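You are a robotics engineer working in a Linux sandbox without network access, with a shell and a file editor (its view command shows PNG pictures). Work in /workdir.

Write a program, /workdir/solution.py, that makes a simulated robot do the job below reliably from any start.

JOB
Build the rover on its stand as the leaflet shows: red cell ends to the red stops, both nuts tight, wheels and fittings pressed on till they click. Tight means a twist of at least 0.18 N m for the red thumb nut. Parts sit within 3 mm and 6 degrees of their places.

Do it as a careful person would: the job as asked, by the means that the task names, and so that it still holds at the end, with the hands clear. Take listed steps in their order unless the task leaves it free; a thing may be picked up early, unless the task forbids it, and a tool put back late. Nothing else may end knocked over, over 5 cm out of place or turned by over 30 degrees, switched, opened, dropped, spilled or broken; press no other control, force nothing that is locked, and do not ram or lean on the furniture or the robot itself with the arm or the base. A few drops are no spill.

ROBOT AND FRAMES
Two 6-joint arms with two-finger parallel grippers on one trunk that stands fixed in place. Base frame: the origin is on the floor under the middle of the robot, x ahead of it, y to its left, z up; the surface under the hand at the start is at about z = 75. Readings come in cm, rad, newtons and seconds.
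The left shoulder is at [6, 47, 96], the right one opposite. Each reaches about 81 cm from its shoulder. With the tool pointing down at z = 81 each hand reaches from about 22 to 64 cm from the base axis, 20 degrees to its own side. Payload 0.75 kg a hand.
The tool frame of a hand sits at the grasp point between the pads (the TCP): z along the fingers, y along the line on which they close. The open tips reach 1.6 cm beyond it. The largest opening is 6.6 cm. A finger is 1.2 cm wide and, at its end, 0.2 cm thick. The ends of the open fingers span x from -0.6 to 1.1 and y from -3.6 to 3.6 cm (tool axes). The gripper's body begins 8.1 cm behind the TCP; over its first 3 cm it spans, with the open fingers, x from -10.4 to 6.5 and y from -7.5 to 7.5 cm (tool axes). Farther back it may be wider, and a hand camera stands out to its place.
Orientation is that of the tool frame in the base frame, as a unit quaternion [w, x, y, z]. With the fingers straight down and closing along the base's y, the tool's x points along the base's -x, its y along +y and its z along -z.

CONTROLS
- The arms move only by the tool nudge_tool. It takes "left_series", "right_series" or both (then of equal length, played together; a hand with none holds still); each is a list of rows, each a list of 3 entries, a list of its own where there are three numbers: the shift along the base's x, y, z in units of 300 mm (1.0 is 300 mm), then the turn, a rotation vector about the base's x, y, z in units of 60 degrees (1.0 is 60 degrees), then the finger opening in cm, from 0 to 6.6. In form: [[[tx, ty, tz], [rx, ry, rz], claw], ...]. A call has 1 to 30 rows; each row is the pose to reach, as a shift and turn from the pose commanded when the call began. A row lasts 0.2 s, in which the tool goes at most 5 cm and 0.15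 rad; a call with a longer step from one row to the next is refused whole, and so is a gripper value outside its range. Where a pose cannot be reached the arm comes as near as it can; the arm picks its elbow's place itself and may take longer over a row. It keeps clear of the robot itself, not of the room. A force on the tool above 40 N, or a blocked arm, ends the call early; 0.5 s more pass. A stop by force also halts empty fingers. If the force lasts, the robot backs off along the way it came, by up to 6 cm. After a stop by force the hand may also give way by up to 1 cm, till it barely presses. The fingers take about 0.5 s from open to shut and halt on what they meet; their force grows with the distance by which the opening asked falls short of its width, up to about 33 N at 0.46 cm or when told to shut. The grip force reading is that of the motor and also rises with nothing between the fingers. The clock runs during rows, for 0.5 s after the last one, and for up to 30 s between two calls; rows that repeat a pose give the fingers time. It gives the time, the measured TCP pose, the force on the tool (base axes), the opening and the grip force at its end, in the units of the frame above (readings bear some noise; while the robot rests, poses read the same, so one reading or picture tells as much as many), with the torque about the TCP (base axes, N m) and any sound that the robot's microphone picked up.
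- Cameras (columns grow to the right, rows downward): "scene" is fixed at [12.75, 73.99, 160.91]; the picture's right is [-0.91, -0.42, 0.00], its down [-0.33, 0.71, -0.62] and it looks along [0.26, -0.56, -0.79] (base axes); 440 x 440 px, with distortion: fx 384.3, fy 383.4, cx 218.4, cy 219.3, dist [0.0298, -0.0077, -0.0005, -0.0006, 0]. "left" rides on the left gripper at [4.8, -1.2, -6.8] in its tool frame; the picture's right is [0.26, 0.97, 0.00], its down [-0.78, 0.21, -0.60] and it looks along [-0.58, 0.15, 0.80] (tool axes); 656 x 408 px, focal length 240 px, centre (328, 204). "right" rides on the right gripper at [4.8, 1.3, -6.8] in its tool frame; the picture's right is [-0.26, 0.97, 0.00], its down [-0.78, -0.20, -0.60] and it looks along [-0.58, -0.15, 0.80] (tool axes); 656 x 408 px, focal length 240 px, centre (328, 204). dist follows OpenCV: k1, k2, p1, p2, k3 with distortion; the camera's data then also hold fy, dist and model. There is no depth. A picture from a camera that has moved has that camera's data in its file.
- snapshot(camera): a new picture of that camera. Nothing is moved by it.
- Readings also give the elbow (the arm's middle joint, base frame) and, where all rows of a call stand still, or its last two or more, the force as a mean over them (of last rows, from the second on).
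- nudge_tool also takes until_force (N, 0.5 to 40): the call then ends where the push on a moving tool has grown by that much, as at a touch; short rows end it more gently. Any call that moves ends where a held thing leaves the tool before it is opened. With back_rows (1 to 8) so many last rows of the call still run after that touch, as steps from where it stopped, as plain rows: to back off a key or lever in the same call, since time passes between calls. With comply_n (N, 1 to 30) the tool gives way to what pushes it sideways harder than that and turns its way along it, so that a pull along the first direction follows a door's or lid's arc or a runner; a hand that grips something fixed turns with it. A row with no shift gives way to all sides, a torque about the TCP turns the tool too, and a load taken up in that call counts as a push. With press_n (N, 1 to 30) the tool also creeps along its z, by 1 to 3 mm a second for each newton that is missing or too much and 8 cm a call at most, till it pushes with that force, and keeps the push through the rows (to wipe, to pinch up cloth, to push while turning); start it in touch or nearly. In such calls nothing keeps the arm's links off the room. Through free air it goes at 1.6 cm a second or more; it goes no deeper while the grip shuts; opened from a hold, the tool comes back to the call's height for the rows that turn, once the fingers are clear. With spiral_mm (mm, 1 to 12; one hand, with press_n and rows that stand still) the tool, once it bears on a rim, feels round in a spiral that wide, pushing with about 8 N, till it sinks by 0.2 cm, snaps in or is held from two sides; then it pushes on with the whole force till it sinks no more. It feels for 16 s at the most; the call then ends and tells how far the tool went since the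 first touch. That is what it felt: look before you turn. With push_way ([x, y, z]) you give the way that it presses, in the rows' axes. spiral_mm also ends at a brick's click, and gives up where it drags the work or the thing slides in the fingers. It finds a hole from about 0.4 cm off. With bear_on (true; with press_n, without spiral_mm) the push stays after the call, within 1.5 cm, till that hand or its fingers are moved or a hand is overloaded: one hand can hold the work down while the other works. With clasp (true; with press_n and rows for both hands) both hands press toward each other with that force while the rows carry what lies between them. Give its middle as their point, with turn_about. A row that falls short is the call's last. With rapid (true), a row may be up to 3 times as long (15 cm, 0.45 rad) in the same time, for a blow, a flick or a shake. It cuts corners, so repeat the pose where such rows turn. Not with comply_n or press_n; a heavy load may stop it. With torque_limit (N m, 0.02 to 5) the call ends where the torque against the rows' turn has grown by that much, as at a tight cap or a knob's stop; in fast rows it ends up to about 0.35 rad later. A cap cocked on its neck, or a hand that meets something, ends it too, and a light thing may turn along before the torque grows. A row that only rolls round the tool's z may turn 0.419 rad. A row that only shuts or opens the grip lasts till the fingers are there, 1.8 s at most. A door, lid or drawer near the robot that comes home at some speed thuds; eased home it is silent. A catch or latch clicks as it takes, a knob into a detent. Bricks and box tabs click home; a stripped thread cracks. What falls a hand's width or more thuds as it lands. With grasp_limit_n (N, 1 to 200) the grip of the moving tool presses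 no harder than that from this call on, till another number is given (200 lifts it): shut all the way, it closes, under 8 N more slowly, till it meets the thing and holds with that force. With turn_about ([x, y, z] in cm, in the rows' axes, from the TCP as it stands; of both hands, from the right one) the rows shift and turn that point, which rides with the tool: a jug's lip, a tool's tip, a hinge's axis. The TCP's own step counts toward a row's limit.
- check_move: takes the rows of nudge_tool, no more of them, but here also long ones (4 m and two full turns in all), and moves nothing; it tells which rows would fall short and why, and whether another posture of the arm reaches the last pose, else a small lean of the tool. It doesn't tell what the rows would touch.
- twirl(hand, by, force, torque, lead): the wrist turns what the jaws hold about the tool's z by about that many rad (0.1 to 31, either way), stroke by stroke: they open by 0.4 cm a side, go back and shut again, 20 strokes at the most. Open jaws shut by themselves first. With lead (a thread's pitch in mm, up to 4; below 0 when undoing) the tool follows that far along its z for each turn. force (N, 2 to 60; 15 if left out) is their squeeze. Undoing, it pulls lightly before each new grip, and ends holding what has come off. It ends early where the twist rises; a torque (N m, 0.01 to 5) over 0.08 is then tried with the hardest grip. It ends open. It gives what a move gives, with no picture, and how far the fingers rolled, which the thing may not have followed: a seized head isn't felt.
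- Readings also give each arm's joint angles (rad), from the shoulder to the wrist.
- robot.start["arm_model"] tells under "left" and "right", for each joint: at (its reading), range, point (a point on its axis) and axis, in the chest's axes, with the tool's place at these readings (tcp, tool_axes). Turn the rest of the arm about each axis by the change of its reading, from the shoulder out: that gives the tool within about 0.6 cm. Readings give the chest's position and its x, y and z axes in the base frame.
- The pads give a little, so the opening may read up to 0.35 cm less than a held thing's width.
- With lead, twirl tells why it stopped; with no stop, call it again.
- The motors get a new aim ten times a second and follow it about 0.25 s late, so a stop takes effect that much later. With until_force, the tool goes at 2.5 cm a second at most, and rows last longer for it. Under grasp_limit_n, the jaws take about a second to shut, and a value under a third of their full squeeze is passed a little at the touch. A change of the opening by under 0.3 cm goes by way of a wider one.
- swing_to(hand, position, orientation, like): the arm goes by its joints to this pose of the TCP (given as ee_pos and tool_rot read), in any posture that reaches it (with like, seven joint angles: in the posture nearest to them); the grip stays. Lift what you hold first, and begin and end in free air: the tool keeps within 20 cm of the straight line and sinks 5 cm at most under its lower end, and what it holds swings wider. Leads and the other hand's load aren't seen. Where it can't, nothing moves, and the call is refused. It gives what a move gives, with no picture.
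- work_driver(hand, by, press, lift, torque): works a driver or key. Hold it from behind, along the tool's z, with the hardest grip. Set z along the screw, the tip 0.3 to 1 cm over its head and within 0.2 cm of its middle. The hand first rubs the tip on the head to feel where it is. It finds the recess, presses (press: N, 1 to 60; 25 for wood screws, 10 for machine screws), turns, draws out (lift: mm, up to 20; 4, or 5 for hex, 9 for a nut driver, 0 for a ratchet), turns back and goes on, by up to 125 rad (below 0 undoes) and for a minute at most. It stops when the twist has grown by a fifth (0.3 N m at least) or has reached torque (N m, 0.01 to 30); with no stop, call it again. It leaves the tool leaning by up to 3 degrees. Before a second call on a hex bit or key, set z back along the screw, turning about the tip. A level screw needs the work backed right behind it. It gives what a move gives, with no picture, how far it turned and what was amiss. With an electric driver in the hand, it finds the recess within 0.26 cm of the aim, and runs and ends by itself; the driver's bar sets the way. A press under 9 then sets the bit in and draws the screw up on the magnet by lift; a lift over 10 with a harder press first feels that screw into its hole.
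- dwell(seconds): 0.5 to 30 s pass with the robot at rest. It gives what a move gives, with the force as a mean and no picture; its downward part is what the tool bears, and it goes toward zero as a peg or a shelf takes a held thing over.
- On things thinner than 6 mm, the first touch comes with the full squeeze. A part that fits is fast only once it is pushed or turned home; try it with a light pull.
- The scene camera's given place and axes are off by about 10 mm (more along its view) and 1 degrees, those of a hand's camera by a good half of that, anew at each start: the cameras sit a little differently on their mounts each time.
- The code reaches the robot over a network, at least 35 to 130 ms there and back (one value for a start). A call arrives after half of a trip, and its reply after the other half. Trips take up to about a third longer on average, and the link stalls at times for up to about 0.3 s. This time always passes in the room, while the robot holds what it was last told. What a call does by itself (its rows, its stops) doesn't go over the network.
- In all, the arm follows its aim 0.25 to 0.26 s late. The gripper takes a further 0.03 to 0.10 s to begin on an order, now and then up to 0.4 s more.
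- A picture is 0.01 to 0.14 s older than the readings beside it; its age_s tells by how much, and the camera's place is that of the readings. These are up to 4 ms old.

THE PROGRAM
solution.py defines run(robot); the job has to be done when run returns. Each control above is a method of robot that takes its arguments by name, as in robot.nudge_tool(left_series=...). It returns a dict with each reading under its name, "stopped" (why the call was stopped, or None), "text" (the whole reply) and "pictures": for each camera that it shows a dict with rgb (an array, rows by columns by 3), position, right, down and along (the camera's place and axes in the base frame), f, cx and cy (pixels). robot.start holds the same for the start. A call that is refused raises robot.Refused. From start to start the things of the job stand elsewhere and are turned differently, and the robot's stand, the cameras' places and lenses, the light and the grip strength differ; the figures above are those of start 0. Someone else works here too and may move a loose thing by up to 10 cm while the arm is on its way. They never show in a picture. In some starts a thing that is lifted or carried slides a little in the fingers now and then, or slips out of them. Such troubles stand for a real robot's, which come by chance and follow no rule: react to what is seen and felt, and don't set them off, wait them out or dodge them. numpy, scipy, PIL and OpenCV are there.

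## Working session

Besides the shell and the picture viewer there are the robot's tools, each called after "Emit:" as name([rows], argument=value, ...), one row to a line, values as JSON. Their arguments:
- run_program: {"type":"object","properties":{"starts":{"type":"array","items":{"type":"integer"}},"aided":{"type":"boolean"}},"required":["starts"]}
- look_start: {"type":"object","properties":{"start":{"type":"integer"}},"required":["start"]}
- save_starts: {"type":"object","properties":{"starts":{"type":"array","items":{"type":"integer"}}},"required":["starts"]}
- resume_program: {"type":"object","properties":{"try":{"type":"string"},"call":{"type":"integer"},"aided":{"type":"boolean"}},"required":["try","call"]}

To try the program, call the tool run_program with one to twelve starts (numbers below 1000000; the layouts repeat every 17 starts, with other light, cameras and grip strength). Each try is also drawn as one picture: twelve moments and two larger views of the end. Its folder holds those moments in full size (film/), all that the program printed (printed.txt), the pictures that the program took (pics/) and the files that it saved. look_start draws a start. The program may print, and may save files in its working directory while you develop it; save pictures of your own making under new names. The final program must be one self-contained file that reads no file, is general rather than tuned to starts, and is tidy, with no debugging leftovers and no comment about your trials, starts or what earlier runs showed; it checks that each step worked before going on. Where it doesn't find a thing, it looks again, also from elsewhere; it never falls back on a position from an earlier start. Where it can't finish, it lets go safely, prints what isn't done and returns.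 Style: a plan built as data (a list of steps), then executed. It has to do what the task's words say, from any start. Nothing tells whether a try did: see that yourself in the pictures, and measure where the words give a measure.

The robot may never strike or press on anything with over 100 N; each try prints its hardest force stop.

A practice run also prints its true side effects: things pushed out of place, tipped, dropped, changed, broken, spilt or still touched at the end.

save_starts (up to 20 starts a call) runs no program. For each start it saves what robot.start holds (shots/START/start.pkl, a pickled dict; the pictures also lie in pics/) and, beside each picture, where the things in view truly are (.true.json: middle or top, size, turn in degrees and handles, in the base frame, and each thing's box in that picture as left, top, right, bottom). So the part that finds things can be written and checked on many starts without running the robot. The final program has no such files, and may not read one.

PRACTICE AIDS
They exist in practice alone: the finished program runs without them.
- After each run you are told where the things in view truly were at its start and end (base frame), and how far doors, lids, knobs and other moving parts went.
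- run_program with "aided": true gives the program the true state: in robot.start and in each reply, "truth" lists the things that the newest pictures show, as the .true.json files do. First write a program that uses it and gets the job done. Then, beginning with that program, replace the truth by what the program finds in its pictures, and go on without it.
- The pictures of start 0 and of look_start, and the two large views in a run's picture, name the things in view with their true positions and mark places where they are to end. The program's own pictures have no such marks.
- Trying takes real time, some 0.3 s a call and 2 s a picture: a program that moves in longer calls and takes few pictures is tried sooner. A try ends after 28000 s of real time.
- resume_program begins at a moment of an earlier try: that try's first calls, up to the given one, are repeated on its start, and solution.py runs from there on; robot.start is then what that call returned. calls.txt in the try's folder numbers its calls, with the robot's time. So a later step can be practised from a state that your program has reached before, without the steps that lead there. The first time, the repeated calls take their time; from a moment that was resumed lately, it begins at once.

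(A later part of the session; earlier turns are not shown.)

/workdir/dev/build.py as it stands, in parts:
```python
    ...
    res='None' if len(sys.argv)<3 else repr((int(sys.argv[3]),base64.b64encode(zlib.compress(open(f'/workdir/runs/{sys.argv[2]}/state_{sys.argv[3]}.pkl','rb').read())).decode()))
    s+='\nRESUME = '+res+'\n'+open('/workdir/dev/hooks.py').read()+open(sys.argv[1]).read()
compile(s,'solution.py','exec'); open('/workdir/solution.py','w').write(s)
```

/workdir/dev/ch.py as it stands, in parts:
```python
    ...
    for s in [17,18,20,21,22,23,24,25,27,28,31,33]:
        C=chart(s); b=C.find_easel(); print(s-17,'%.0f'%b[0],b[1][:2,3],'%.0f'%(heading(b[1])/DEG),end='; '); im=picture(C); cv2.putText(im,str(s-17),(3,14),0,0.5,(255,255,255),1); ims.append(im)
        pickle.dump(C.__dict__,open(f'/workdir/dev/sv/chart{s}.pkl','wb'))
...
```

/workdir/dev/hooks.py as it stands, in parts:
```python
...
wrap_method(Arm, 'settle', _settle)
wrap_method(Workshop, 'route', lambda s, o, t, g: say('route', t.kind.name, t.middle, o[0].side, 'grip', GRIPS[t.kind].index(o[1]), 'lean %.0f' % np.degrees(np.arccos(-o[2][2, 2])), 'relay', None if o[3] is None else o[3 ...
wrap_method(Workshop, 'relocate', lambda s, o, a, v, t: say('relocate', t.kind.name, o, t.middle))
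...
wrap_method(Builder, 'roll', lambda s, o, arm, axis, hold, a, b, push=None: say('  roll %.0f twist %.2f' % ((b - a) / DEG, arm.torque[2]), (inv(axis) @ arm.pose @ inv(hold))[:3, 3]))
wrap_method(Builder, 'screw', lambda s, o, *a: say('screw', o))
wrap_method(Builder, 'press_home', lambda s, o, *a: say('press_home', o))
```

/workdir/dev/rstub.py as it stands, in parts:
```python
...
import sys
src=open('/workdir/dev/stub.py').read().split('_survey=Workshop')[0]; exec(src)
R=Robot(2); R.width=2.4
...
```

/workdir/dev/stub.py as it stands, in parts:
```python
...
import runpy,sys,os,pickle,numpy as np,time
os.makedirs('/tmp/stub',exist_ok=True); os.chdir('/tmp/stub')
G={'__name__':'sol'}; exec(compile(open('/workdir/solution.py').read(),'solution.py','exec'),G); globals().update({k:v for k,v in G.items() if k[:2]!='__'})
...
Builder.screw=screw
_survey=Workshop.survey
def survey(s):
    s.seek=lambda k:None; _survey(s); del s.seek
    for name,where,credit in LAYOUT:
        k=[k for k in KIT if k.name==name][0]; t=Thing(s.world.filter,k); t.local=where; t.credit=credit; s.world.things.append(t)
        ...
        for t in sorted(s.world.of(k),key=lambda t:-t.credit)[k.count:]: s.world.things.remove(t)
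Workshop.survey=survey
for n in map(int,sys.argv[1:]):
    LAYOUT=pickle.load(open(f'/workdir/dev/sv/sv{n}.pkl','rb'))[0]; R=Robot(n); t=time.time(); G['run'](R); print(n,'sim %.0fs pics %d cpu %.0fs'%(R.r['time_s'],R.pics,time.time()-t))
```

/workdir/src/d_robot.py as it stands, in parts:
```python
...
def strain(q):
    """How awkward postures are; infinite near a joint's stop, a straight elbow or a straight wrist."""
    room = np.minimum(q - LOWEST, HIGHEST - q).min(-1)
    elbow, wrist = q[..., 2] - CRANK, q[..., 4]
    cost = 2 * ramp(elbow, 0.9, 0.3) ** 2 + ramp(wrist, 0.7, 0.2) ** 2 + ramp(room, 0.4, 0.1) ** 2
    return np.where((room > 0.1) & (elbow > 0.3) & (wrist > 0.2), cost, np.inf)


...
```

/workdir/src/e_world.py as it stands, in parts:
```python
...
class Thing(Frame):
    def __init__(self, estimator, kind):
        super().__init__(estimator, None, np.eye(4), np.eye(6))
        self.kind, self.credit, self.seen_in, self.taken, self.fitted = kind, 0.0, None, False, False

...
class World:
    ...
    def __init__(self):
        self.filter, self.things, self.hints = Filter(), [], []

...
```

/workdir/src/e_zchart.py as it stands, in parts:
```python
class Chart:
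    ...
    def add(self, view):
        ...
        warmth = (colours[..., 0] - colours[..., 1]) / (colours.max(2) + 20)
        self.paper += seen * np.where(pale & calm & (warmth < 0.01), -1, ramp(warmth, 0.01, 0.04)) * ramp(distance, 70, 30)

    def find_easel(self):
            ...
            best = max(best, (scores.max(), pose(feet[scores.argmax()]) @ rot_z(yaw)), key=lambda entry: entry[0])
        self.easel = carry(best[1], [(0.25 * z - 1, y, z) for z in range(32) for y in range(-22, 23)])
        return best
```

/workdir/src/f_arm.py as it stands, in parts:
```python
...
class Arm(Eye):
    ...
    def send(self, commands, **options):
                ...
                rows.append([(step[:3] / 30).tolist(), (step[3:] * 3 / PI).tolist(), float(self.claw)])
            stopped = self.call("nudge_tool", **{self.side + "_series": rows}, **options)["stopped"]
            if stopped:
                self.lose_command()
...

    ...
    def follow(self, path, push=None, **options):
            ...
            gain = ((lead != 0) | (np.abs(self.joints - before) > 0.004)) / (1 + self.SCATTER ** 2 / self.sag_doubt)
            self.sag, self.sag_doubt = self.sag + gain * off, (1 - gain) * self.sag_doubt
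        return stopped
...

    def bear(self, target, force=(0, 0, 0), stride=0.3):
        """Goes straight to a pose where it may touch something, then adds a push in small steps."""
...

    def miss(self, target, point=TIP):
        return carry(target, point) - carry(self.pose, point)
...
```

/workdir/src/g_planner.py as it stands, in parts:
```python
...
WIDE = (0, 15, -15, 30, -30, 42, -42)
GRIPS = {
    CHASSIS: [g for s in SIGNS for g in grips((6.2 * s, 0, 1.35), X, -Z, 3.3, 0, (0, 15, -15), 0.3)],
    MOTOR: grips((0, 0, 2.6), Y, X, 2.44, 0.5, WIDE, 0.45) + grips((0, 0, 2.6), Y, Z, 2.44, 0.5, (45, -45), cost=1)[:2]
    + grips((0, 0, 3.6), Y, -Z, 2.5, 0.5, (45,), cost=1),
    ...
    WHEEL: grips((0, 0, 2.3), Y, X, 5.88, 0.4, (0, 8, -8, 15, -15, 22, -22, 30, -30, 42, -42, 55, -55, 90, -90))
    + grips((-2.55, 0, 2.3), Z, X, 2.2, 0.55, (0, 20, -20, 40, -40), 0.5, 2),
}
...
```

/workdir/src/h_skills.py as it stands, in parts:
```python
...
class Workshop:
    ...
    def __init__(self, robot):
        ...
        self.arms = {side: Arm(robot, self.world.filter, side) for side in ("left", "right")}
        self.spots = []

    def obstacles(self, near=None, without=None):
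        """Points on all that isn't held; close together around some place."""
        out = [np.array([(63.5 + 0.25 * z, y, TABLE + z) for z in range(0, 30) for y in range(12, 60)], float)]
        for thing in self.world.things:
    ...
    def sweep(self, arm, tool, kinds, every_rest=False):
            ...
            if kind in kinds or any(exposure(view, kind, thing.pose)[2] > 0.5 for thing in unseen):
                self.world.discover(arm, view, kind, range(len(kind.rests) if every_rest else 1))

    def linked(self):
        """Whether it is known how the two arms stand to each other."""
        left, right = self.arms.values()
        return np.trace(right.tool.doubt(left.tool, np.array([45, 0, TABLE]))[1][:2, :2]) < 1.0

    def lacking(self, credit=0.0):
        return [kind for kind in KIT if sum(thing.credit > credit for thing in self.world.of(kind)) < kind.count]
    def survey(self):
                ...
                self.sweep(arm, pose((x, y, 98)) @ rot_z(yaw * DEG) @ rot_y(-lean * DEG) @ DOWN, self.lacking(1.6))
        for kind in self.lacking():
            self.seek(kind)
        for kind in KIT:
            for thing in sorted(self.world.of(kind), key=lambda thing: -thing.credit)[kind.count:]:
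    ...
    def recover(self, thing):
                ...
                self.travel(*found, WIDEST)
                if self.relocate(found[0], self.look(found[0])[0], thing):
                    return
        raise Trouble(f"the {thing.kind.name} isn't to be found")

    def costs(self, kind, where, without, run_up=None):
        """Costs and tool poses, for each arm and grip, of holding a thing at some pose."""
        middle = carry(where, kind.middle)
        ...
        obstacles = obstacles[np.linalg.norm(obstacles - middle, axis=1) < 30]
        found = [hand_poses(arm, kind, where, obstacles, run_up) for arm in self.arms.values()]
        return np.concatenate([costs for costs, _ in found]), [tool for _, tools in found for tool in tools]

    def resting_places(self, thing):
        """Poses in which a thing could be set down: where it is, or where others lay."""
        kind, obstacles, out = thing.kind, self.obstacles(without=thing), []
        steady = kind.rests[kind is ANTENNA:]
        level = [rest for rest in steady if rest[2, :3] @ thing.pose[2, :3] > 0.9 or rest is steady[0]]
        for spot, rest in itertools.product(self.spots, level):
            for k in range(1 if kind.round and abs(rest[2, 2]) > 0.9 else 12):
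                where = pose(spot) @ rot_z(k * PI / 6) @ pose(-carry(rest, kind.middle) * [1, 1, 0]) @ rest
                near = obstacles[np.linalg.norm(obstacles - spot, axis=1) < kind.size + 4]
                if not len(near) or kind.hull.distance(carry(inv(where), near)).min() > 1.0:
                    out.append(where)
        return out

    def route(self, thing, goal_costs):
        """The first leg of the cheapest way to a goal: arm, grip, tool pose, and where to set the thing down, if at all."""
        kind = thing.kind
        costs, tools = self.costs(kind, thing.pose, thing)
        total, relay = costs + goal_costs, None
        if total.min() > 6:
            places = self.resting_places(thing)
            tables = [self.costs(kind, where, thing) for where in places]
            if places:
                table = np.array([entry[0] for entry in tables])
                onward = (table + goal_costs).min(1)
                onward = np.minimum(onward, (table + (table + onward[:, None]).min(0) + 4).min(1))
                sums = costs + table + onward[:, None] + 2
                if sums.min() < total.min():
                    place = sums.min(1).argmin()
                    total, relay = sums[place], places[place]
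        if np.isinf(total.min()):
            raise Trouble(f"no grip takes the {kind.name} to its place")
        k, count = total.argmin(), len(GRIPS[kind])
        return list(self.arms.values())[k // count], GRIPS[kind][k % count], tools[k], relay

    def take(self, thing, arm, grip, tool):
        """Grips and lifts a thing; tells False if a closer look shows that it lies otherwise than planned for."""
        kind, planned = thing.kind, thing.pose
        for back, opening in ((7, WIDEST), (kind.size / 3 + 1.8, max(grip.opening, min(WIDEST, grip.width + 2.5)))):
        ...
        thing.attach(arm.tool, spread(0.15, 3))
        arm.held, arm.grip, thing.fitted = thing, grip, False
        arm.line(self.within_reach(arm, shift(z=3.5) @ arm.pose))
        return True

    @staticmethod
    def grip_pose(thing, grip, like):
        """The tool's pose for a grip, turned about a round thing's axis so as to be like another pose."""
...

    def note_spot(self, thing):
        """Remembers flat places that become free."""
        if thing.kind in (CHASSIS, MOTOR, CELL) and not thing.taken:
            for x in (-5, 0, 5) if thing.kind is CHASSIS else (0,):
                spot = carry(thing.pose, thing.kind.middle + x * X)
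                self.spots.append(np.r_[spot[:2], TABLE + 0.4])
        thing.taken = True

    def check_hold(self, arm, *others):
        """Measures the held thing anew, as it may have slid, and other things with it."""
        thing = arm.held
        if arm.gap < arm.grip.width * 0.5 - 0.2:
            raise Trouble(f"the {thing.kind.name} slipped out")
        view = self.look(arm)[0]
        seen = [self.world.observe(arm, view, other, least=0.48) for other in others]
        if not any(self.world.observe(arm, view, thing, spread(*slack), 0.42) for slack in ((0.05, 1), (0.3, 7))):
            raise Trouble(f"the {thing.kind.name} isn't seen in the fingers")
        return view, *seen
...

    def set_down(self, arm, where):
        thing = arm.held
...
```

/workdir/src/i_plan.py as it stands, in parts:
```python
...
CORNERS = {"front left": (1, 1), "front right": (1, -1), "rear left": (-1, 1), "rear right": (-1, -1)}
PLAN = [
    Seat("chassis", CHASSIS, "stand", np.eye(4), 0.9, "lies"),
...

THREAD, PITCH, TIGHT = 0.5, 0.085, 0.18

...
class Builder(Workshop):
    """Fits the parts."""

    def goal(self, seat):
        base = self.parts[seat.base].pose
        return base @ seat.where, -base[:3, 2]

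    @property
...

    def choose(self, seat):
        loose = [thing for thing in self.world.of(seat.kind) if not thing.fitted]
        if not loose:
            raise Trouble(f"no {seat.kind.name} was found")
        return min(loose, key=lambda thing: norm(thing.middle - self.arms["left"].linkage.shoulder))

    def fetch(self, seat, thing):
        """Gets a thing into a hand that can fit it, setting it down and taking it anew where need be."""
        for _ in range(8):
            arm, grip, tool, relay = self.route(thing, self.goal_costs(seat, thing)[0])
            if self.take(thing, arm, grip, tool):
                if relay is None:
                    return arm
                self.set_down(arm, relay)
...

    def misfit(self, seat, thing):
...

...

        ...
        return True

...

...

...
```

View /workdir/v.png

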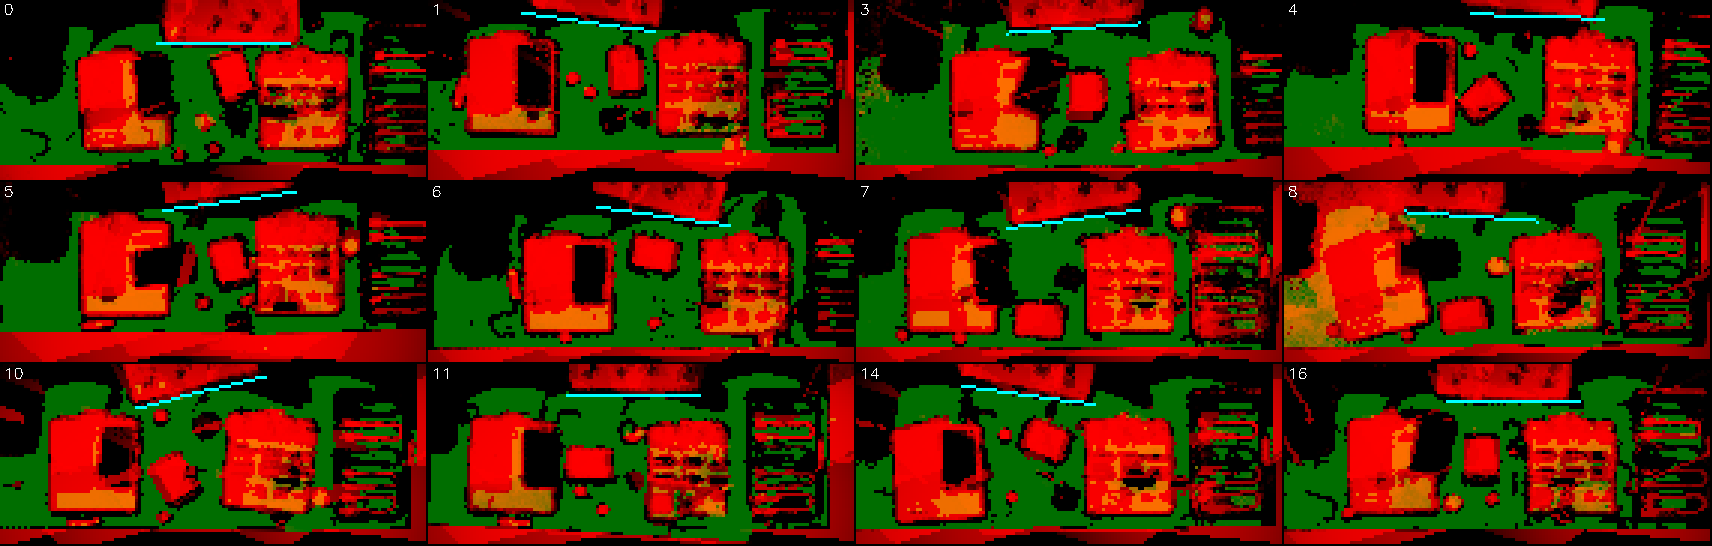

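```bash
cd /workdir; python - <<'E'
def sub(f,a,b,n=1):
    s=open(f).read(); assert a in s,(f,a); open(f,'w').write(s.replace(a,b) if n==0 else s.replace(a,b,n))
def cut(f,a,b,new):
    s=open(f).read(); i=s.index(a); j=s.index(b,i) if b else len(s); open(f,'w').write(s[:i]+new+s[j:])
# chart
f='src/e_zchart.py'
sub(f,"np.where(pale & calm & (warmth < 0.01), -1, ramp(warmth, 0.01, 0.04))","(ramp(warmth, 0.01, 0.04) * (2 - calm) - pale * calm)")
sub(f,"range(-22, 23)])\n        return best\n",'''range(-22, 23)])

    def room(self):
        """For each cell, how far it is to the nearest one that isn't bare."""
        return cv2.distanceTransform(np.pad(self.bare, 1).astype(np.uint8), cv2.DIST_L2, 5)[1:-1, 1:-1]

    def grazing(self, tool, gap):
        """The cost of the hand's body hanging low over rims, holders and other clutter."""
        corners = carry(tool, hand_shape(round(gap, 1))[1][16:])
        return 3 * (ramp(corners[:, 2] - TABLE, 2.6, 1.2) * (self.room()[self.cell(corners)] < 1.5)).max()
''')
# robot body
sub('src/d_robot.py','''    """How awkward postures are; infinite near a joint's stop, a straight elbow or a straight wrist."""''','''    """How awkward postures are; infinite near a joint's stop, a straight elbow or wrist, or the robot's chest."""''')
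sub('src/d_robot.py','''    cost = 2 * ramp(elbow, 0.9, 0.3) ** 2 + ramp(wrist, 0.7, 0.2) ** 2 + ramp(room, 0.4, 0.1) ** 2
    return np.where((room > 0.1) & (elbow > 0.3) & (wrist > 0.2), cost, np.inf)''','''    ahead = np.cos(q[..., 0]) * (norm(UPPER_ARM) * np.sin(q[..., 1] + CRANK) + FOREARM * np.sin(q[..., 1] + q[..., 2]))
    cost = 2 * ramp(elbow, 0.9, 0.3) ** 2 + ramp(wrist, 0.7, 0.2) ** 2 + ramp(room, 0.4, 0.1) ** 2 + ramp(ahead, 19, 15.5)
    return np.where((room > 0.1) & (elbow > 0.3) & (wrist > 0.2) & (ahead > 15.5), cost, np.inf)''')
f='src/f_arm.py'
sub(f,'''            stopped = self.call("nudge_tool", **{self.side + "_series": rows}, **options)["stopped"]
''','''            reply = self.call("nudge_tool", **{self.side + "_series": rows}, **options)
            stopped = reply["stopped"] or next((key for key in reply if "out of reach" in key), None)
''')
sub(f,"self.sag, self.sag_doubt = self.sag + gain * off, (1 - gain) * self.sag_doubt","self.sag = np.clip(self.sag + gain * off, self.SAG - 0.05, self.SAG + 0.05)\n            self.sag_doubt = (1 - gain) * self.sag_doubt")
cut(f,"    def bear(self","    def miss(",'''    def bear(self, target):
        """Goes straight and slowly to a pose where it may touch something."""
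        path = self.postures(between(self.pose, target, 0.3, 0.05))
        stopped = self.follow(path, np.zeros((len(path), 3)))
        if stopped:
            raise Trouble(f"the {self.side} arm stopped: {stopped}")

''')
f='src/g_planner.py'
sub(f,"GRIPS = {\n","GRIPS = {\n    STAND: grips((0, 0, 0.45), Y, -Z, 5.15, 0.33, room=0.55),\n")
sub(f,"(0, 20, -20, 40, -40), 0.5, 2)","(0, 20, -20, 40, -40), 0.5, 0.8)")
sub('src/e_world.py',"self.kind, self.credit, self.seen_in, self.taken, self.fitted = kind, 0.0, None, False, False","self.kind, self.credit, self.seen_in = kind, 0.0, None\n        self.taken_from, self.lost, self.fitted = None, False, False")
sub('src/e_world.py',"self.things, self.hints = Filter(), [], []","self.things, self.hints, self.chart = Filter(), [], [], Chart()")
f='src/h_skills.py'
sub(f,"        self.spots = []\n","        self.slots, self.last_grip = [], None\n        self.shunned = {kind: np.zeros(2 * len(GRIPS[kind])) for kind in KIT}\n")
sub(f,"out = [np.array([(63.5 + 0.25 * z, y, TABLE + z) for z in range(0, 30) for y in range(12, 60)], float)]","out = [self.world.chart.easel, np.zeros((1, 3))]")
sub(f,'''                self.world.discover(arm, view, kind, range(len(kind.rests) if every_rest else 1))
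''','''                self.world.discover(arm, view, kind, range(len(kind.rests) if every_rest else 1))
        arm.aim(view)
        self.world.chart.add(view)
''')
sub(f,'''        for kind in self.lacking():
            self.seek(kind)
        for kind in KIT:''','''        self.world.chart.find_easel()
        for kind in self.lacking():
            self.seek(kind)
        if not self.world.of(STAND):
            raise Trouble("the stand isn't to be found")
        for kind in KIT:''')
sub(f,"        left, right = self.arms.values()\n        for arm, views in SURVEY.items():\n            arm = self.arms[arm]\n            for stand in self.world.of(STAND)[:1] * (arm is right):","        for side, views in SURVEY.items():\n            arm = self.arms[side]\n            for stand in self.world.of(STAND)[:1] * (side == \"right\"):")
sub(f,'''                if self.relocate(found[0], self.look(found[0])[0], thing):
                    return
        raise Trouble(f"the {thing.kind.name} isn't to be found")''','''                if self.relocate(found[0], self.look(found[0])[0], thing):
                    thing.lost = False
                    return
        self.world.things.remove(thing)
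        self.seek(thing.kind)
        raise Trouble(f"the {thing.kind.name} isn't where it was")''')
cut(f,"        found = [hand_poses(arm","    def take(self",'''        found = [hand_poses(arm, kind, where, obstacles, run_up) for arm in self.arms.values()]
        costs, tools = np.concatenate([costs for costs, _ in found]), [tool for _, tools in found for tool in tools]
        for k, tool in enumerate(tools):
            if tool is not None and headroom(tool, WIDEST)[1] < 2.6:
                costs[k] += self.world.chart.grazing(tool, WIDEST)
        return costs + self.shunned[kind], tools

    def bare_spots(self, thing):
        """A few places with room for a thing, away from the stand and handy for the left arm."""
        cells, room = Chart.CELLS, self.world.chart.room()
        for other in self.world.things:
            if other is not thing:
                reach = 15.5 if other.kind is STAND else min(other.kind.size, 6)
                room = np.minimum(room, np.linalg.norm((cells - other.middle)[..., :2], axis=2) - reach)
        away = np.linalg.norm((cells - self.arms["left"].linkage.shoulder)[..., :2], axis=2)
        merit = np.where((room > 0.7 * thing.kind.size + 1) & (cells[..., 0] > 28), np.minimum(room, 6) - np.abs(away - 42) / 5, -np.inf)
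        spots = []
        while len(spots) < 5 and merit.max() > -2:
            spots.append(cells.reshape(-1, 3)[merit.argmax()] + 0.2 * UP)
            merit[np.linalg.norm(cells - spots[-1], axis=2) < 8] = -np.inf
        return spots

    def resting_places(self, thing):
        """Poses in which a thing could be set down; what can roll goes only between the tray's ridges."""
        kind, obstacles, out = thing.kind, self.obstacles(without=thing), []
        rest = kind.rests[kind is ANTENNA]
        rolls = kind.round and abs(rest[2, 2]) < 0.5
        options = []
        for spot, yaw in self.slots + [(spot, 0) for spot in self.bare_spots(thing) if not rolls]:
            if rolls:
                options += [(spot, yaw - np.arctan2(rest[1, 2], rest[0, 2]) + k * PI) for k in range(2)]
            else:
                options += [(spot, k * PI / 6) for k in range(1 if kind.round else 12)]
        for spot, yaw in options:
            where = pose(spot) @ rot_z(yaw) @ pose(-carry(rest, kind.pivot) * [1, 1, 0]) @ rest
            near = obstacles[np.linalg.norm(obstacles - spot, axis=1) < kind.size + 4]
            if not len(near) or kind.hull.distance(carry(inv(where), near)).min() > 1.0:
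                out.append(where)
        return out

    def route(self, thing, goal_costs, aside=False):
        """The first leg of the cheapest way to a goal: arm, grip, tool pose, and where to set the thing down, if at all."""
        kind = thing.kind
        costs, tools = self.costs(kind, thing.pose, thing)
        total, relay = costs + goal_costs + (np.inf if aside else 0), None
        if total.min() > 6.5:
            stand = self.world.of(STAND)[0]
            places = [where for where in self.resting_places(thing) if not aside or norm(where[:2, 3] - stand.middle[:2]) > 18]
            if places:
                table = np.array([self.costs(kind, where, thing)[0] for where in places])
                onward = (table + goal_costs).min(1)
                for _ in range(2):
                    onward = np.minimum(onward, (table + (table + onward[:, None]).min(0) + 2.5).min(1))
                sums = costs + table + onward[:, None] + 2
                if sums.min() < total.min():
                    place = sums.min(1).argmin()
                    total, relay = sums[place], places[place]
        if np.isinf(total.min()):
            raise Trouble(f"no grip takes the {kind.name} to its place")
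        k, count = total.argmin(), len(GRIPS[kind])
        self.last_grip = kind, k
        return list(self.arms.values())[k // count], GRIPS[kind][k % count], tools[k], relay

''')
sub(f,'''        """Grips and lifts a thing; tells''','''        """Grips a thing; tells''')
sub(f,'''        arm.held, arm.grip, thing.fitted = thing, grip, False
        arm.line(self.within_reach(arm, shift(z=3.5) @ arm.pose))
        return True
''','''        arm.held, arm.grip, arm.heard = thing, grip, ""
        return True

    def lift(self, arm, height=3.5):
        arm.line(self.within_reach(arm, shift(z=height) @ arm.pose))
''')
cut(f,"    def note_spot(","    def check_hold(",'''    def note_spot(self, thing):
        """Remembers where a thing is taken from, and the slot or the bare floor that it leaves."""
        kind, where, chart = thing.kind, thing.pose, self.world.chart
        if thing.taken_from is None and kind in (MOTOR, CELL, WHEEL) and abs(where[2, 2]) < 0.2:
            self.slots.append((np.r_[carry(where, kind.pivot)[:2], TABLE + 0.45], np.arctan2(where[1, 2], where[0, 2])))
        if thing.taken_from is None and kind is CHASSIS:
            chart.bare[chart.cell(carry(where, kind.fine * 0.9))] = True
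        if thing.parent is None:
            thing.taken_from = where

''')
cut(f,"    def set_down(","    @staticmethod\n    def hand_for",'''    def set_down(self, arm, where, sure=True):
        """Lays the held thing down; from a little higher if it isn't sure how that sits in the fingers."""
        thing, k = arm.held, GRIPS[arm.held.kind].index(arm.grip)
        tool = hand_poses(arm, thing.kind, where, self.obstacles(carry(where, thing.kind.middle)))[1][k]
        tool = self.hand_for(arm, where, arm.pose) if tool is None else tool
        self.travel(arm, self.within_reach(arm, shift(z=3) @ tool))
        if sure:
            self.check_hold(arm)
        arm.line(shift(z=1.2) @ self.hand_for(arm, where, tool))
        arm.bear(shift(z=-0.2 if sure else 0.4) @ self.hand_for(arm, where, tool))
        self.let_go(arm)
        thing.loosen(spread(0.2, 3))
        thing.lost = not sure

''')
open(f,'a').write('''
    def fetch(self, thing, goal_costs, aside=False):
        """Gets a thing into a hand that suits a goal, setting it down and taking it anew where need be; or lays it aside."""
        for _ in range(9):
            if thing.lost:
                self.recover(thing)
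            arm, grip, tool, relay = self.route(thing, goal_costs, aside)
            if self.take(thing, arm, grip, tool):
                self.lift(arm)
                if relay is not None:
                    self.set_down(arm, relay)
                if relay is None or aside:
                    return arm
        raise Trouble(f"the {thing.kind.name} couldn't be taken")
''')
f='src/i_plan.py'
sub(f,"PLAN = [","SEATS = [")
cut(f,"PECKS = ","THREAD, PITCH",'''PECKS = [(0, 0), (0, 0)] + [carry(rot_z(start + k * PI / 2), radius * X)[:2]
                            for radius, start in ((0.12, 0), (0.2, PI / 4), (0.27, 0)) for k in (0, 2, 1, 3)]

''')
sub(f,'''    """Fits the parts."""
''','''    """Fits the parts."""

    def __init__(self, robot):
        super().__init__(robot)
        self.parts, self.way_in, self.stand_was = {}, -UP, None
''')
cut(f,"    def choose(","    def misfit(",'''    def choose(self, seat):
        """The part for a seat: the one that is under way, or else the nearest."""
        loose = [thing for thing in self.world.of(seat.kind) if not thing.fitted]
        shoulder = self.arms["left"].linkage.shoulder
        return min(loose, key=lambda thing: (thing.parent is None, norm(thing.middle - shoulder)), default=None)

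    def rehearse(self, stand):
        """Builds the rest in thought, on a stand at some pose: for each part the costs at its seat, and how hemmed in it gets."""
        saved, parts = [(thing, thing.local, thing.fitted) for thing in self.world.things], dict(self.parts)
        now = {thing: self.costs(thing.kind, thing.pose, thing)[0].min() for thing in self.world.things if not thing.fitted}
        self.parts["stand"].local, out = stand, {}
        for seat in SEATS:
            thing = self.choose(seat)
            if seat.name not in self.parts and seat.base in self.parts and thing is not None:
                kind, where = thing.kind, thing.pose
                above = np.concatenate([self.obstacles(without=thing) - height * UP for height in (1, 2.5, 4)])
                above = above[(np.linalg.norm(above - thing.middle, axis=1) < kind.size + 1) & (above[:, 2] > thing.middle[2])]
                roofed = len(above) > 0 and kind.hull.distance(carry(inv(where), above)).min() < 0.2
                hemmed = 10 if roofed else min(self.costs(kind, where, thing)[0].min(), 10) - min(now[thing], 10)
                costs = self.goal_costs(seat, thing)[0]
                if not kind.round:
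                    costs += 6 * np.tile([np.isinf(crowding(*headroom(where @ grip.tool, grip.opening))) for grip in GRIPS[kind]], 2)
                out[thing] = costs, hemmed
                thing.local, thing.fitted, self.parts[seat.name] = self.goal(seat)[0], True, thing
        for thing, local, fitted in saved:
            thing.local, thing.fitted = local, fitted
        self.parts = parts
        return out

    def burden(self, stand):
        """How hard it would be to build on a stand at some pose."""
        return sum(max(min(costs.min(), 12) - 2.5, 0) + 0.1 * min(costs.min(), 12)
                   + max(hemmed, 0) * (0.1 if thing.kind in SMALL else 0.5)
                   for thing, (costs, hemmed) in self.rehearse(stand).items())

    def nearer_stands(self):
        """Poses for the stand that are handier for the left arm, have room, and aren't far from where it stood."""
        was, shoulder, chart, options = self.stand_was, self.arms["left"].linkage.shoulder, self.world.chart, []
        free = chart.bare | (STAND.hull.distance(carry(inv(was), Chart.CELLS + 0.5 * UP)) < 2.5)
        for thing in self.world.things:
            if thing.kind in SMALL:
                free |= np.linalg.norm((Chart.CELLS - thing.middle)[..., :2], axis=2) < thing.kind.size + 2
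        inward = unit((shoulder - was[:3, 3]) * [1, 1, 0])
        askew = wrap(2 * (np.arctan2(inward[1], inward[0]) - heading(was))) / 2
        for swing, length, share in itertools.product((0, 30, -30, 60, -60, 90, -90), (4.2, 2.1), (1, 0.5, 0)):
            angle = share * np.clip(askew, -25 * DEG, 25 * DEG)
            where = pose(carry(rot_z(swing * DEG), length * inward)) @ was @ rot_z(angle)
            swept = np.concatenate([carry(step, STAND.coarse) for step in between(was, where, 1.5, 0.15)])
            big = [carry(thing.pose, thing.kind.coarse) for thing in self.world.things if thing.kind not in SMALL + (STAND,)]
            if free[chart.cell(swept)].all() and cKDTree(swept).query(np.concatenate(big))[0].min() > 1.2:
                options.append((norm((where[:3, 3] - shoulder)[:2]) + 9 * abs(askew - angle), where))
        return [where for _, where in sorted(options, key=lambda option: option[0])[:3]]

    def arrange(self):
        """Settles which way the rover will face, clears its surroundings, and draws the stand nearer if the far side needs it."""
        stand = self.parts["stand"] = self.world.of(STAND)[0]
        stand.fitted, self.stand_was = True, stand.pose if self.stand_was is None else self.stand_was
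        options = [(self.burden(stand.pose @ rot_z(flip)), stand.pose, flip) for flip in (0, PI)]
        if min(option[0] for option in options) > 6:
            options += [(self.burden(where @ rot_z(flip)) + 2.5, where, flip) for where in self.nearer_stands() for flip in (0, PI)]
        _, where, flip = min(options, key=lambda option: option[0])
        stand.local, where = stand.local @ rot_z(flip), where @ rot_z(flip)
        step = step_between(stand.pose, where)
        self.clear(where)
        if norm(step) > 0.1:
            self.draw(stand, step)

    def clear(self, stand=None):
        """Lays aside the parts that the rover would hem in."""
        for thing, (costs, hemmed) in self.rehearse(self.parts["stand"].pose if stand is None else stand).items():
            if hemmed > 2.5 and thing.kind in (SMALL if "chassis" not in self.parts else SMALL + (WHEEL,)) and self.resting_places(thing):
                self.fetch(thing, np.minimum(costs, 12), True)

    def draw(self, stand, step):
        """Slides the stand by its pins through a step, and no farther than it follows a gentle pull."""
        arm, grip, tool, _ = self.route(stand, self.costs(STAND, moved(stand.pose, step), stand)[0])
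        if not self.take(stand, arm, grip, tool):
            raise Trouble("the stand has moved")
        start, lag = arm.pose, np.zeros(6)
        goal = moved(stand.pose, step) @ inv(stand.local)
        for share in (0.3, 0.6, 0.85, 1, 1):
            aim = moved(start, share * step_between(start, goal))
            arm.bear(moved(aim, lag))
            lag = (lag + 0.8 * step_between(arm.pose, aim)) * [1, 1, 0, 0, 0, 1]
            if norm(lag[:3]) > 2.5 or norm(lag[3:]) > 0.25:
                break
        arm.relax()
        self.let_go(arm)
        stand.loosen(spread((0.3, 0.3, 0.02), (0.1, 0.1, 3)))
        self.sight_rover()

    def sight_rover(self):
        """Measures the rover, or its bare stand, from above; seeks it if it has moved."""
        stand, arm = self.parts["stand"], self.arms["left"]
        for distance, slant, swing in ((24, 20, 0), (27, 25, 35), (27, 25, -35), (33, 20, 0)):
            tool = self.view_from(arm, self.landmark.middle, distance, slant, swing)
            if tool is not None:
                self.travel(arm, tool, WIDEST)
                view = self.look(arm)[0]
                if self.world.observe(arm, view, self.landmark, least=0.55) or self.landmark is stand and self.relocate(arm, view, stand):
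                    return view
                stand.loosen(spread((0.4, 0.4, 0.1), (1, 1, 4)))
        raise Trouble("the rover isn't where it was")

''')
sub(f,"THREAD, PITCH, TIGHT","SMALL = NUT, SENSOR, BOARD, BUMPER, LIDAR\nTHREAD, PITCH, TIGHT")
sub(f,'''            arm.bear(self.short_of(arm, seat, left, peck))
            self.check_hold(arm, base)
            short, _, angle = self.misfit(seat, thing)
            if "snap" not in arm.heard and (short > left + 0.27 or angle > 4 * DEG):
                arm.line(pose((short - seat.depth - 0.5) * way) @ arm.pose, stride=0.5)
                self.check_hold(arm, base)
                return False
        return True
''','''            arm.bear(self.short_of(arm, seat, left, peck))
            if "snap" in arm.heard:
                return True
            self.check_hold(arm, base)
            short, _, angle = self.misfit(seat, thing)
            if short > left + 0.27 or angle > 4 * DEG:
                break
        else:
            if seat.hold != "snaps" or self.press_home(arm, seat):
                return True
        arm.line(pose((self.misfit(seat, thing)[0] - seat.depth - 0.5) * way) @ arm.pose, stride=0.5)
        self.check_hold(arm, base)
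        return False
''')
cut(f,"    def screw(self","        hold = inv(",'''    def reach_nut(self, seat):
        """Brings an open hand round a nut that is on its stud."""
        nut, count = self.parts[seat.name], len(GRIPS[NUT])
        costs, tools = self.goal_costs(seat, nut)
        k = (costs + self.shunned[NUT]).argmin()
        if np.isinf(costs[k]):
            raise Trouble("no hand can turn the nut")
        arm, self.last_grip = list(self.arms.values())[k // count], (NUT, k)
        arm.grip = GRIPS[NUT][k % count]
        self.travel(arm, self.within_reach(arm, self.grip_pose(nut, arm.grip, tools[k]) @ shift(z=-4)), arm.grip.opening)
        self.look(arm, self.landmark, nut)
        arm.line(self.grip_pose(nut, arm.grip, tools[k]), stride=0.7)
        return arm

    def screw(self, seat):
        """Runs a nut down its stud stroke by stroke, till the twist, less the arm's own friction, is well past tight."""
        nut, deck, twists = self.parts[seat.name], self.parts[seat.base], []
        arm = next((arm for arm in self.arms.values() if arm.held is nut), None) or self.reach_nut(seat)
        height = THREAD if arm.held is nut else np.clip(self.misfit(seat, nut)[0], 0, THREAD)
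''')
sub(f,"        hold = inv(nearest_spin(nut.local, inv(arm.grip.tool)))\n","        hold = inv(nearest_spin(inv(arm.pose) @ nut.pose, inv(arm.grip.tool)))\n")
sub(f,"        while True:\n            first, sweep","        while not tight(twists):\n            first, sweep")
cut(f,"            view = self.look(arm, deck)[0]\n",None,'''            view = self.look(arm, deck)[0]
            if not self.world.observe(arm, view, nut, least=0.3):
                raise Trouble("the nut isn't seen on its stud")
            if len(twists) > 110 and not tight(twists):
                raise Trouble("the nut doesn't get tight")
        arm.line(self.within_reach(arm, arm.pose @ shift(z=-4.5)))
        nut.confine(nearest_spin(self.goal(seat)[0], nut.pose), spread(0.05, 0.5))

    def seated(self, arm, seat, thing):
        """Looks, from a second place if need be, whether a part that was let go sits in its seat."""
        for number in range(2):
            view = self.look(arm)[0] if number == 0 else self.sight_rover()
            arm = arm if number == 0 else self.arms["left"]
            if number == 0:
                self.world.observe(arm, view, self.landmark, least=0.48)
            seen = self.world.observe(arm, view, thing, least=0.4)
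            short, aside, angle = self.misfit(seat, thing)
            if seen and abs(short) < 0.27 and aside < 0.3 and angle < 5 * DEG:
                return True
            thing.loosen(spread(0.15, 2))
        return False

    def mount(self, seat):
        """Puts a part on its seat; a nut stays in the fingers, on the tip of its stud."""
        if seat.name in self.parts:
            return
        if self.choose(seat) is None:
            self.seek(seat.kind)
        thing, base = self.choose(seat), self.parts[seat.base]
        if thing is None:
            raise Trouble(f"no {seat.kind.name} is to be found")
        arm = next((arm for arm in self.arms.values() if arm.held is thing), None) or self.fetch(thing, self.goal_costs(seat, thing)[0])
        self.approach(arm, seat)
        arm.heard, self.way_in = "", self.goal(seat)[1]
        if not any(self.enter(arm, seat, peck, THREAD - 0.15 if seat.hold == "screws" else 0.1) for peck in PECKS):
            raise Trouble(f"the {seat.name} doesn't go in")
        self.way_in = -UP
        if seat.hold == "lies":
            arm.bear(self.short_of(arm, seat, -0.1))
        else:
            thing.fitted, self.parts[seat.name] = True, thing
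        if seat.hold != "screws":
            arm.relax()
            self.let_go(arm, base)
            if not self.seated(arm, seat, thing) and seat.hold == "lies":
                raise Trouble(f"the {seat.name} doesn't sit right")
            where = self.goal(seat)[0]
            thing.confine(nearest_spin(where, thing.pose) if seat.kind.round else where, spread((0.06, 0.06, 0.03), 0.5))
            thing.fitted, self.parts[seat.name] = True, thing

    def regroup(self, put_back):
        """Brings both hands into free air after some trouble; what one holds is kept or put back."""
        if self.last_grip is not None:
            self.shunned[self.last_grip[0]][self.last_grip[1]] += 1
        way, self.way_in, self.last_grip = self.way_in, -UP, None
        for arm in self.arms.values():
            thing = arm.held
            arm.relax()
            if thing is not None and arm.gap < 0.5 * arm.grip.width - 0.2:
                thing.attach(None, spread(0.1, 2))
                thing.local[2, 3] -= thing.middle[2] - TABLE - 1
                arm.held, thing.lost, thing = None, True, None
            if thing is not None and thing.fitted:
                self.let_go(arm, None if thing.kind is STAND else self.landmark)
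            elif thing is not None:
                if arm.pose[2, 3] < TABLE + 14:
                    arm.line(self.within_reach(arm, pose(-2 * way) @ arm.pose))
                sure = self.holds(arm)
                if put_back or not sure:
                    self.set_down(arm, thing.taken_from, sure)
            elif arm.pose[2, 3] < TABLE + 14:
                arm.jaws(max(arm.gap, arm.grip.opening if arm.grip else 0))
                arm.line(self.within_reach(arm, arm.pose @ shift(z=-4)))
        if "stand" in self.parts and all(arm.held is None for arm in self.arms.values()):
            self.sight_rover()

    def inspect(self):
        """Looks the finished rover over and names the parts that are seen out of place."""
        view = self.sight_rover()
        for seat in SEATS[9:]:
            thing = self.parts[seat.name]
            seen = self.world.observe(self.arms["left"], view, thing, spread(0.1, 1.5), 0.35)
            short, aside, angle = self.misfit(seat, thing)
            if seen is False or np.hypot(short, aside) > 0.3 or angle > 6 * DEG:
                print(f"the {seat.name} may not sit right")

    def park(self):
        for arm in self.arms.values():
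            if arm.held is not None:
                self.set_down(arm, arm.held.taken_from, False)
            arm.free(plan_way(arm, PARKED[arm.side], self.obstacles()))
''')
sub('src/h_skills.py','''    def check_hold(self, arm, *others):
        """Measures the held thing anew, as it may have slid, and other things with it."""
        thing = arm.held
        if arm.gap < arm.grip.width * 0.5 - 0.2:
            raise Trouble(f"the {thing.kind.name} slipped out")
        view = self.look(arm)[0]
        seen = [self.world.observe(arm, view, other, least=0.48) for other in others]
        if not any(self.world.observe(arm, view, thing, spread(*slack), 0.42) for slack in ((0.05, 1), (0.3, 7))):
            raise''','''    def holds(self, arm, view=None):
        """Measures the held thing anew, as it may have slid; tells if it was seen."""
        view = view or self.look(arm)[0]
        return any(self.world.observe(arm, view, arm.held, spread(*slack), least)
                   for slack, least in (((0.05, 1), 0.55), ((0.3, 7), 0.55), ((0.6, 14), 0.6), ((0.05, 1), 0.4)))

    def check_hold(self, arm, *others):
        """Measures the held thing and some others; tells which of these were seen."""
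        thing = arm.held
        if arm.gap < arm.grip.width * 0.5 - 0.2:
            raise Trouble(f"the {thing.kind.name} slipped out")
        view = self.look(arm)[0]
        seen = [self.world.observe(arm, view, other, least=0.45) for other in others]
        if not self.holds(arm, view):
            raise''')
open('src/j_run.py','w').write('''

# ---------------------------------------------------------------- the plan

def steps(seats):
    """The steps that fit some parts: what each is called, what does it, and with what."""
    out = []
    for seat in seats:
        out.append((f"fit the {seat.name}", Builder.mount, [seat]))
        if seat.hold == "screws":
            out.append((f"tighten the {seat.name}", Builder.screw, [seat]))
    return out


PLAN = [
    ("find the kit", Builder.survey, []),
    ("make room round the stand", Builder.arrange, []),
    *steps(SEATS[:7]),
    ("make room round the chassis", Builder.clear, []),
    *steps(SEATS[7:]),
    ("look the rover over", Builder.inspect, []),
]
ATTEMPTS = 6


def attempt(builder, name, action, arguments):
    """Does something; tells if it went without trouble."""
    try:
        action(builder, *arguments)
        return True
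    except (Trouble, builder.robot.Refused) as trouble:
        print(f"{name}: {trouble}")
        return False


def carry_out(builder, step):
    """Does a step, regrouping and trying anew after trouble; tells if it is done."""
    for number in range(ATTEMPTS):
        if attempt(builder, *step):
            return True
        any(attempt(builder, "regroup", Builder.regroup, [number > 0]) for _ in range(2))
    return False


def run(robot):
    builder = Builder(robot)
    left = list(itertools.dropwhile(functools.partial(carry_out, builder), PLAN))
    carry_out(builder, ("park the hands", Builder.park, []))
    print("not done: " + ", ".join(name for name, _, _ in left) if left else "the rover is built")
''')
# hooks
f='dev/hooks.py'
sub(f,"wrap_method(Workshop, 'route', lambda s, o, t, g:","wrap_method(Workshop, 'route', lambda s, o, t, *g:")
sub(f,"wrap_method(Builder, 'screw', lambda s, o, *a: say('screw', o))\n","")
open(f,'a').write('''wrap_method(Builder, 'burden', lambda s, o, st: say('burden %.1f' % o, st[:2, 3], '%.0f' % (heading(st) / DEG)))
wrap_method(Builder, 'rehearse', lambda s, o, st: say('  rehearse', '; '.join('%s g%.1f h%.1f' % (t.kind.name, c.min(), h) for t, (c, h) in o.items() if c.min() > 3 or h > 1)))
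wrap_method(Builder, 'draw', lambda s, o, st, step: say('drawn', step, step_between(s.stand_was, nearest_spin(st.pose, s.stand_was))[:3], '%.0f' % (wrap(2 * (heading(st.pose) - heading(s.stand_was))) / 2 / DEG)))
wrap_method(Builder, 'seated', lambda s, o, arm, seat, t: say('SEATED', seat.name, o, rel(s, seat, t)))
''')
open('dev/t1.py','w').write('''def attempt(builder, name, action, arguments):
    try:
        action(builder, *arguments); return True
    except (Trouble, builder.robot.Refused) as trouble:
        say('TROUBLE', name, trouble, ' < '.join(f.name for f in traceback.extract_tb(trouble.__traceback__)[:0:-1] if f.name != 'new')); print('[%d] %s: %s' % (DEV['calls'], name, str(trouble)[:70]))
        DEV['troubles'] = DEV.get('troubles', 0) + 1
        if DEV['troubles'] > 14: raise RuntimeError('too many troubles')
        return False
def run(robot):
    b = begin(robot)
    try:
        for b.step in range(getattr(b, 'step', 0), len(PLAN)):
            step = PLAN[b.step]; save_state(b, step[0]); DEV['quiet'] = b.step == 0
            if not carry_out(b, step): print('FAILED', step[0]); break
            if b.step == 0: things(b)
        else: print('BUILT')
        carry_out(b, ("park", Builder.park, []))
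    except Exception:
        say(traceback.format_exc()[-1500:]); print('CRASH', traceback.format_exc()[-200:])
    finish()
''')
f='dev/stub.py'
sub(f,"_survey=Workshop.survey\ndef survey(s):\n    s.seek=lambda k:None; _survey(s); del s.seek\n","""_bear=Builder.press_home
def ph(s,arm,seat): arm.heard+=' snap'; return True
Builder.press_home=ph; Chart.add=lambda *a:None; Eye.aim=lambda *a:None
_survey=Workshop.survey
def survey(s):
    s.world.chart.__dict__.update(pickle.load(open(f'/workdir/dev/sv/chart{n}.pkl','rb')))
""")
sub(f,"Workshop.survey=survey\n","PLAN[0]=(PLAN[0][0],survey,[])\nPLAN[:]=[(a,getattr(Builder,f.__name__,f) if f is not survey else f,c) for a,f,c in PLAN]\n")
sub(f,"print(n,'sim","os.system(f'cp log.txt log{n}.txt'); print(n,'sim")
sub(f,"os.makedirs('/tmp/stub',exist_ok=True); os.chdir('/tmp/stub')","D='/tmp/stub'+sys.argv[1]*sys.argv[1].isdigit(); os.makedirs(D,exist_ok=True); os.chdir(D)")
sub('dev/ch.py',"b=C.find_easel(); print(s-17,'%.0f'%b[0],b[1][:2,3],'%.0f'%(heading(b[1])/DEG),end='; ');","C.find_easel(); print(s-17,C.easel[22,:2],end='; ');")
E
python dev/ch.py; echo; python dev/build.py dev/t1.py; (timeout 500 python dev/stub.py 17 & timeout 500 python dev/stub.py 22; wait); for n in 17 22; do grep -v "settled\|see .* True\|jaws\|bore\|roll\|misfit\|enter\|STATE\|SEATED.*True" /tmp/stub$n/log.txt | cut -c1-190 | head -50; done
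```

```text
0 [64.   17.03]; 1 [72.02 39.21]; 3 [69.   17.93]; 4 [73.    7.03]; 5 [73.02 12.83]; 6 [68.02 15.21]; 7 [66.01 18.86]; 8 [68. 37.]; 10 [70.04 22.72]; 11 [68.01 26.1 ]; 14 [68.01 32.1 ]; 16 [66. 15.]; 
[172] fit the rear left motor: no motor is to be found
[237] fit the rear left motor: no motor is to be found
[302] fit the rear left motor: no motor is to be found
[367] fit the rear left motor: no motor is to be found
[432] fit the rear left motor: no motor is to be found
[497] fit the rear left motor: no motor is to be found
FAILED fit the rear left motor
17 sim 700s pics 209 cpu 19s
[333] fit the bumper: no bumper is to be found
[398] fit the bumper: no bumper is to be found
[463] fit the bumper: no bumper is to be found
[528] fit the bumper: no bumper is to be found
[593] fit the bumper: no bumper is to be found
[658] fit the bumper: no bumper is to be found
FAILED fit the bumper
22 sim 901s pics 256 cpu 70s
[0 0s] things wheel 3.0 [ 55.5 -18.7  78.5]; wheel 3.1 [55.4 -5.4 78.5]; wheel 2.9 [ 55.4 -12.   78.4]; cell 1.6 [ 43.1 -18.4  76.3]; cell 1.4 [ 48.6 -18.3  76.2]; board 1.4 [39.4 14.4 76.1]
[0 0s]   rehearse board g0.6 h10.0
[0 0s] burden 1.9 [53.51 14.14] -162
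[0 0s]   rehearse bumper ginf h0.0; board g0.0 h10.0; wheel ginf h0.0
[0 0s] burden 23.2 [53.51 14.14] 18
[0 0s]   rehearse board g0.6 h10.0
[0 0s] route board [39.37 14.42 76.1 ] left grip 0 lean 1 relay [40.  72.  75.2]
[15 24s] route chassis [47.28 56.88 77.22] left grip 0 lean 0 relay None
[40 48s] route motor [48.4 -0.  76.6] left grip 1 lean 22 relay None
[67 70s] route motor [48.4  -9.43 76.53] right grip 3 lean 22 relay [48.38  3.36 76.69]
[82 92s] route motor [48.4  -0.   76.49] left grip 1 lean 27 relay None
[172 216s] TROUBLE fit the rear left motor no motor is to be found mount
[237 310s] TROUBLE fit the rear left motor no motor is to be found mount
[302 404s] TROUBLE fit the rear left motor no motor is to be found mount
[367 499s] TROUBLE fit the rear left motor no motor is to be found mount
[432 593s] TROUBLE fit the rear left motor no motor is to be found mount
[497 688s] TROUBLE fit the rear left motor no motor is to be found mount
[503 700s] END real 19s
[0 0s] things wheel 2.7 [ 61.9 -19.   78.3]; wheel 3.0 [62.1 -5.6 78.4]; wheel 2.7 [ 61.9 -12.3  78.6]; wheel 3.8 [62.1  1.2 78.4]; cell 2.6 [ 54.7 -18.4  76.4]; cell 2.8 [ 49.3 -18.3  76.4]
[0 0s]   rehearse sensor g6.0 h0.0; wheel ginf h0.0
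[0 0s] burden 15.8 [52.14 14.69] -167
[0 0s]   rehearse sensor g4.5 h0.0; wheel ginf h-0.7
[0 0s] burden 14.0 [52.14 14.69] 13
[0 0s]   rehearse nut g0.9 h10.0; sensor g6.0 h0.0; board g0.2 h1.3
[0 0s] burden 5.7 [48.7 17.1] 168
[0 0s]   rehearse nut g0.9 h10.0; sensor g5.1 h0.0; board g0.0 h1.4
[0 0s] burden 4.7 [48.7 17.1] -12
[0 0s]   rehearse nut g0.9 h10.0; nut g0.9 h1.1; sensor g6.0 h0.0; board g0.2 h2.5
[0 0s] burden 6.2 [47.96 15.06] 168
[0 0s]   rehearse nut g0.9 h1.2; nut g0.9 h1.1; sensor g4.9 h0.0; board g0.0 h2.0
[0 0s] burden 3.9 [47.96 15.06] -12
[0 0s]   rehearse nut g0.9 h10.0; sensor g6.0 h0.0
[0 0s] burden 5.6 [50.37 18.5 ] 168
[0 0s]   rehearse nut g0.9 h1.1; sensor g5.2 h0.0
[0 0s] burden 3.8 [50.37 18.5 ] -12
[0 0s]   rehearse nut g0.9 h1.1; sensor g5.2 h0.0
[0 0s] route stand [52.14 14.69 76.81] left grip 5 lean 15 relay None
[19 31s] drawn [-1.77  3.81  0.   -0.    0.   -0.44] [-1.76  3.8  -0.01] -25
[19 31s] route chassis [52.82 56.28 77.54] left grip 7 lean 0 relay None
[45 58s] route motor [49.75 -0.17 76.35] left grip 4 lean 23 relay None
[74 90s] route motor [55.17 -0.23 76.51] left grip 4 lean 30 relay None
[102 117s] route motor [49.53 -9.44 76.45] right grip 2 lean 18 relay [49.78  3.19 76.69]
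[117 138s] route motor [49.75 -0.17 76.49] left grip 4 lean 23 relay None
[146 173s] route motor [55.04 -9.58 76.47] right grip 2 lean 24 relay [49.78  3.19 76.69]
[161 194s] route motor [49.75 -0.17 76.49] left grip 4 lean 23 relay None
[189 224s] route cell [ 49.25 -18.31  76.38] right grip 5 lean 14 relay [49.72 -2.66 76.35]
[205 250s] route cell [49.75  0.59 76.15] left grip 3 lean 23 relay None
[231 279s] route cell [ 54.72 -18.4   76.36] right grip 2 lean 19 relay [49.79  3.84 76.35]
[246 300s] route cell [49.75  0.59 76.15] left grip 4 lean 23 relay None
[272 329s]   rehearse sensor g5.1 h0.0
[333 419s] TROUBLE fit the bumper no bumper is to be found mount
[398 513s] TROUBLE fit the bumper no bumper is to be found mount
[463 607s] TROUBLE fit the bumper no bumper is to be found mount
[528 701s] TROUBLE fit the bumper no bumper is to be found mount
[593 795s] TROUBLE fit the bumper no bumper is to be found mount
[658 889s] TROUBLE fit the bumper no bumper is to be found mount
[664 901s] END real 70s
```

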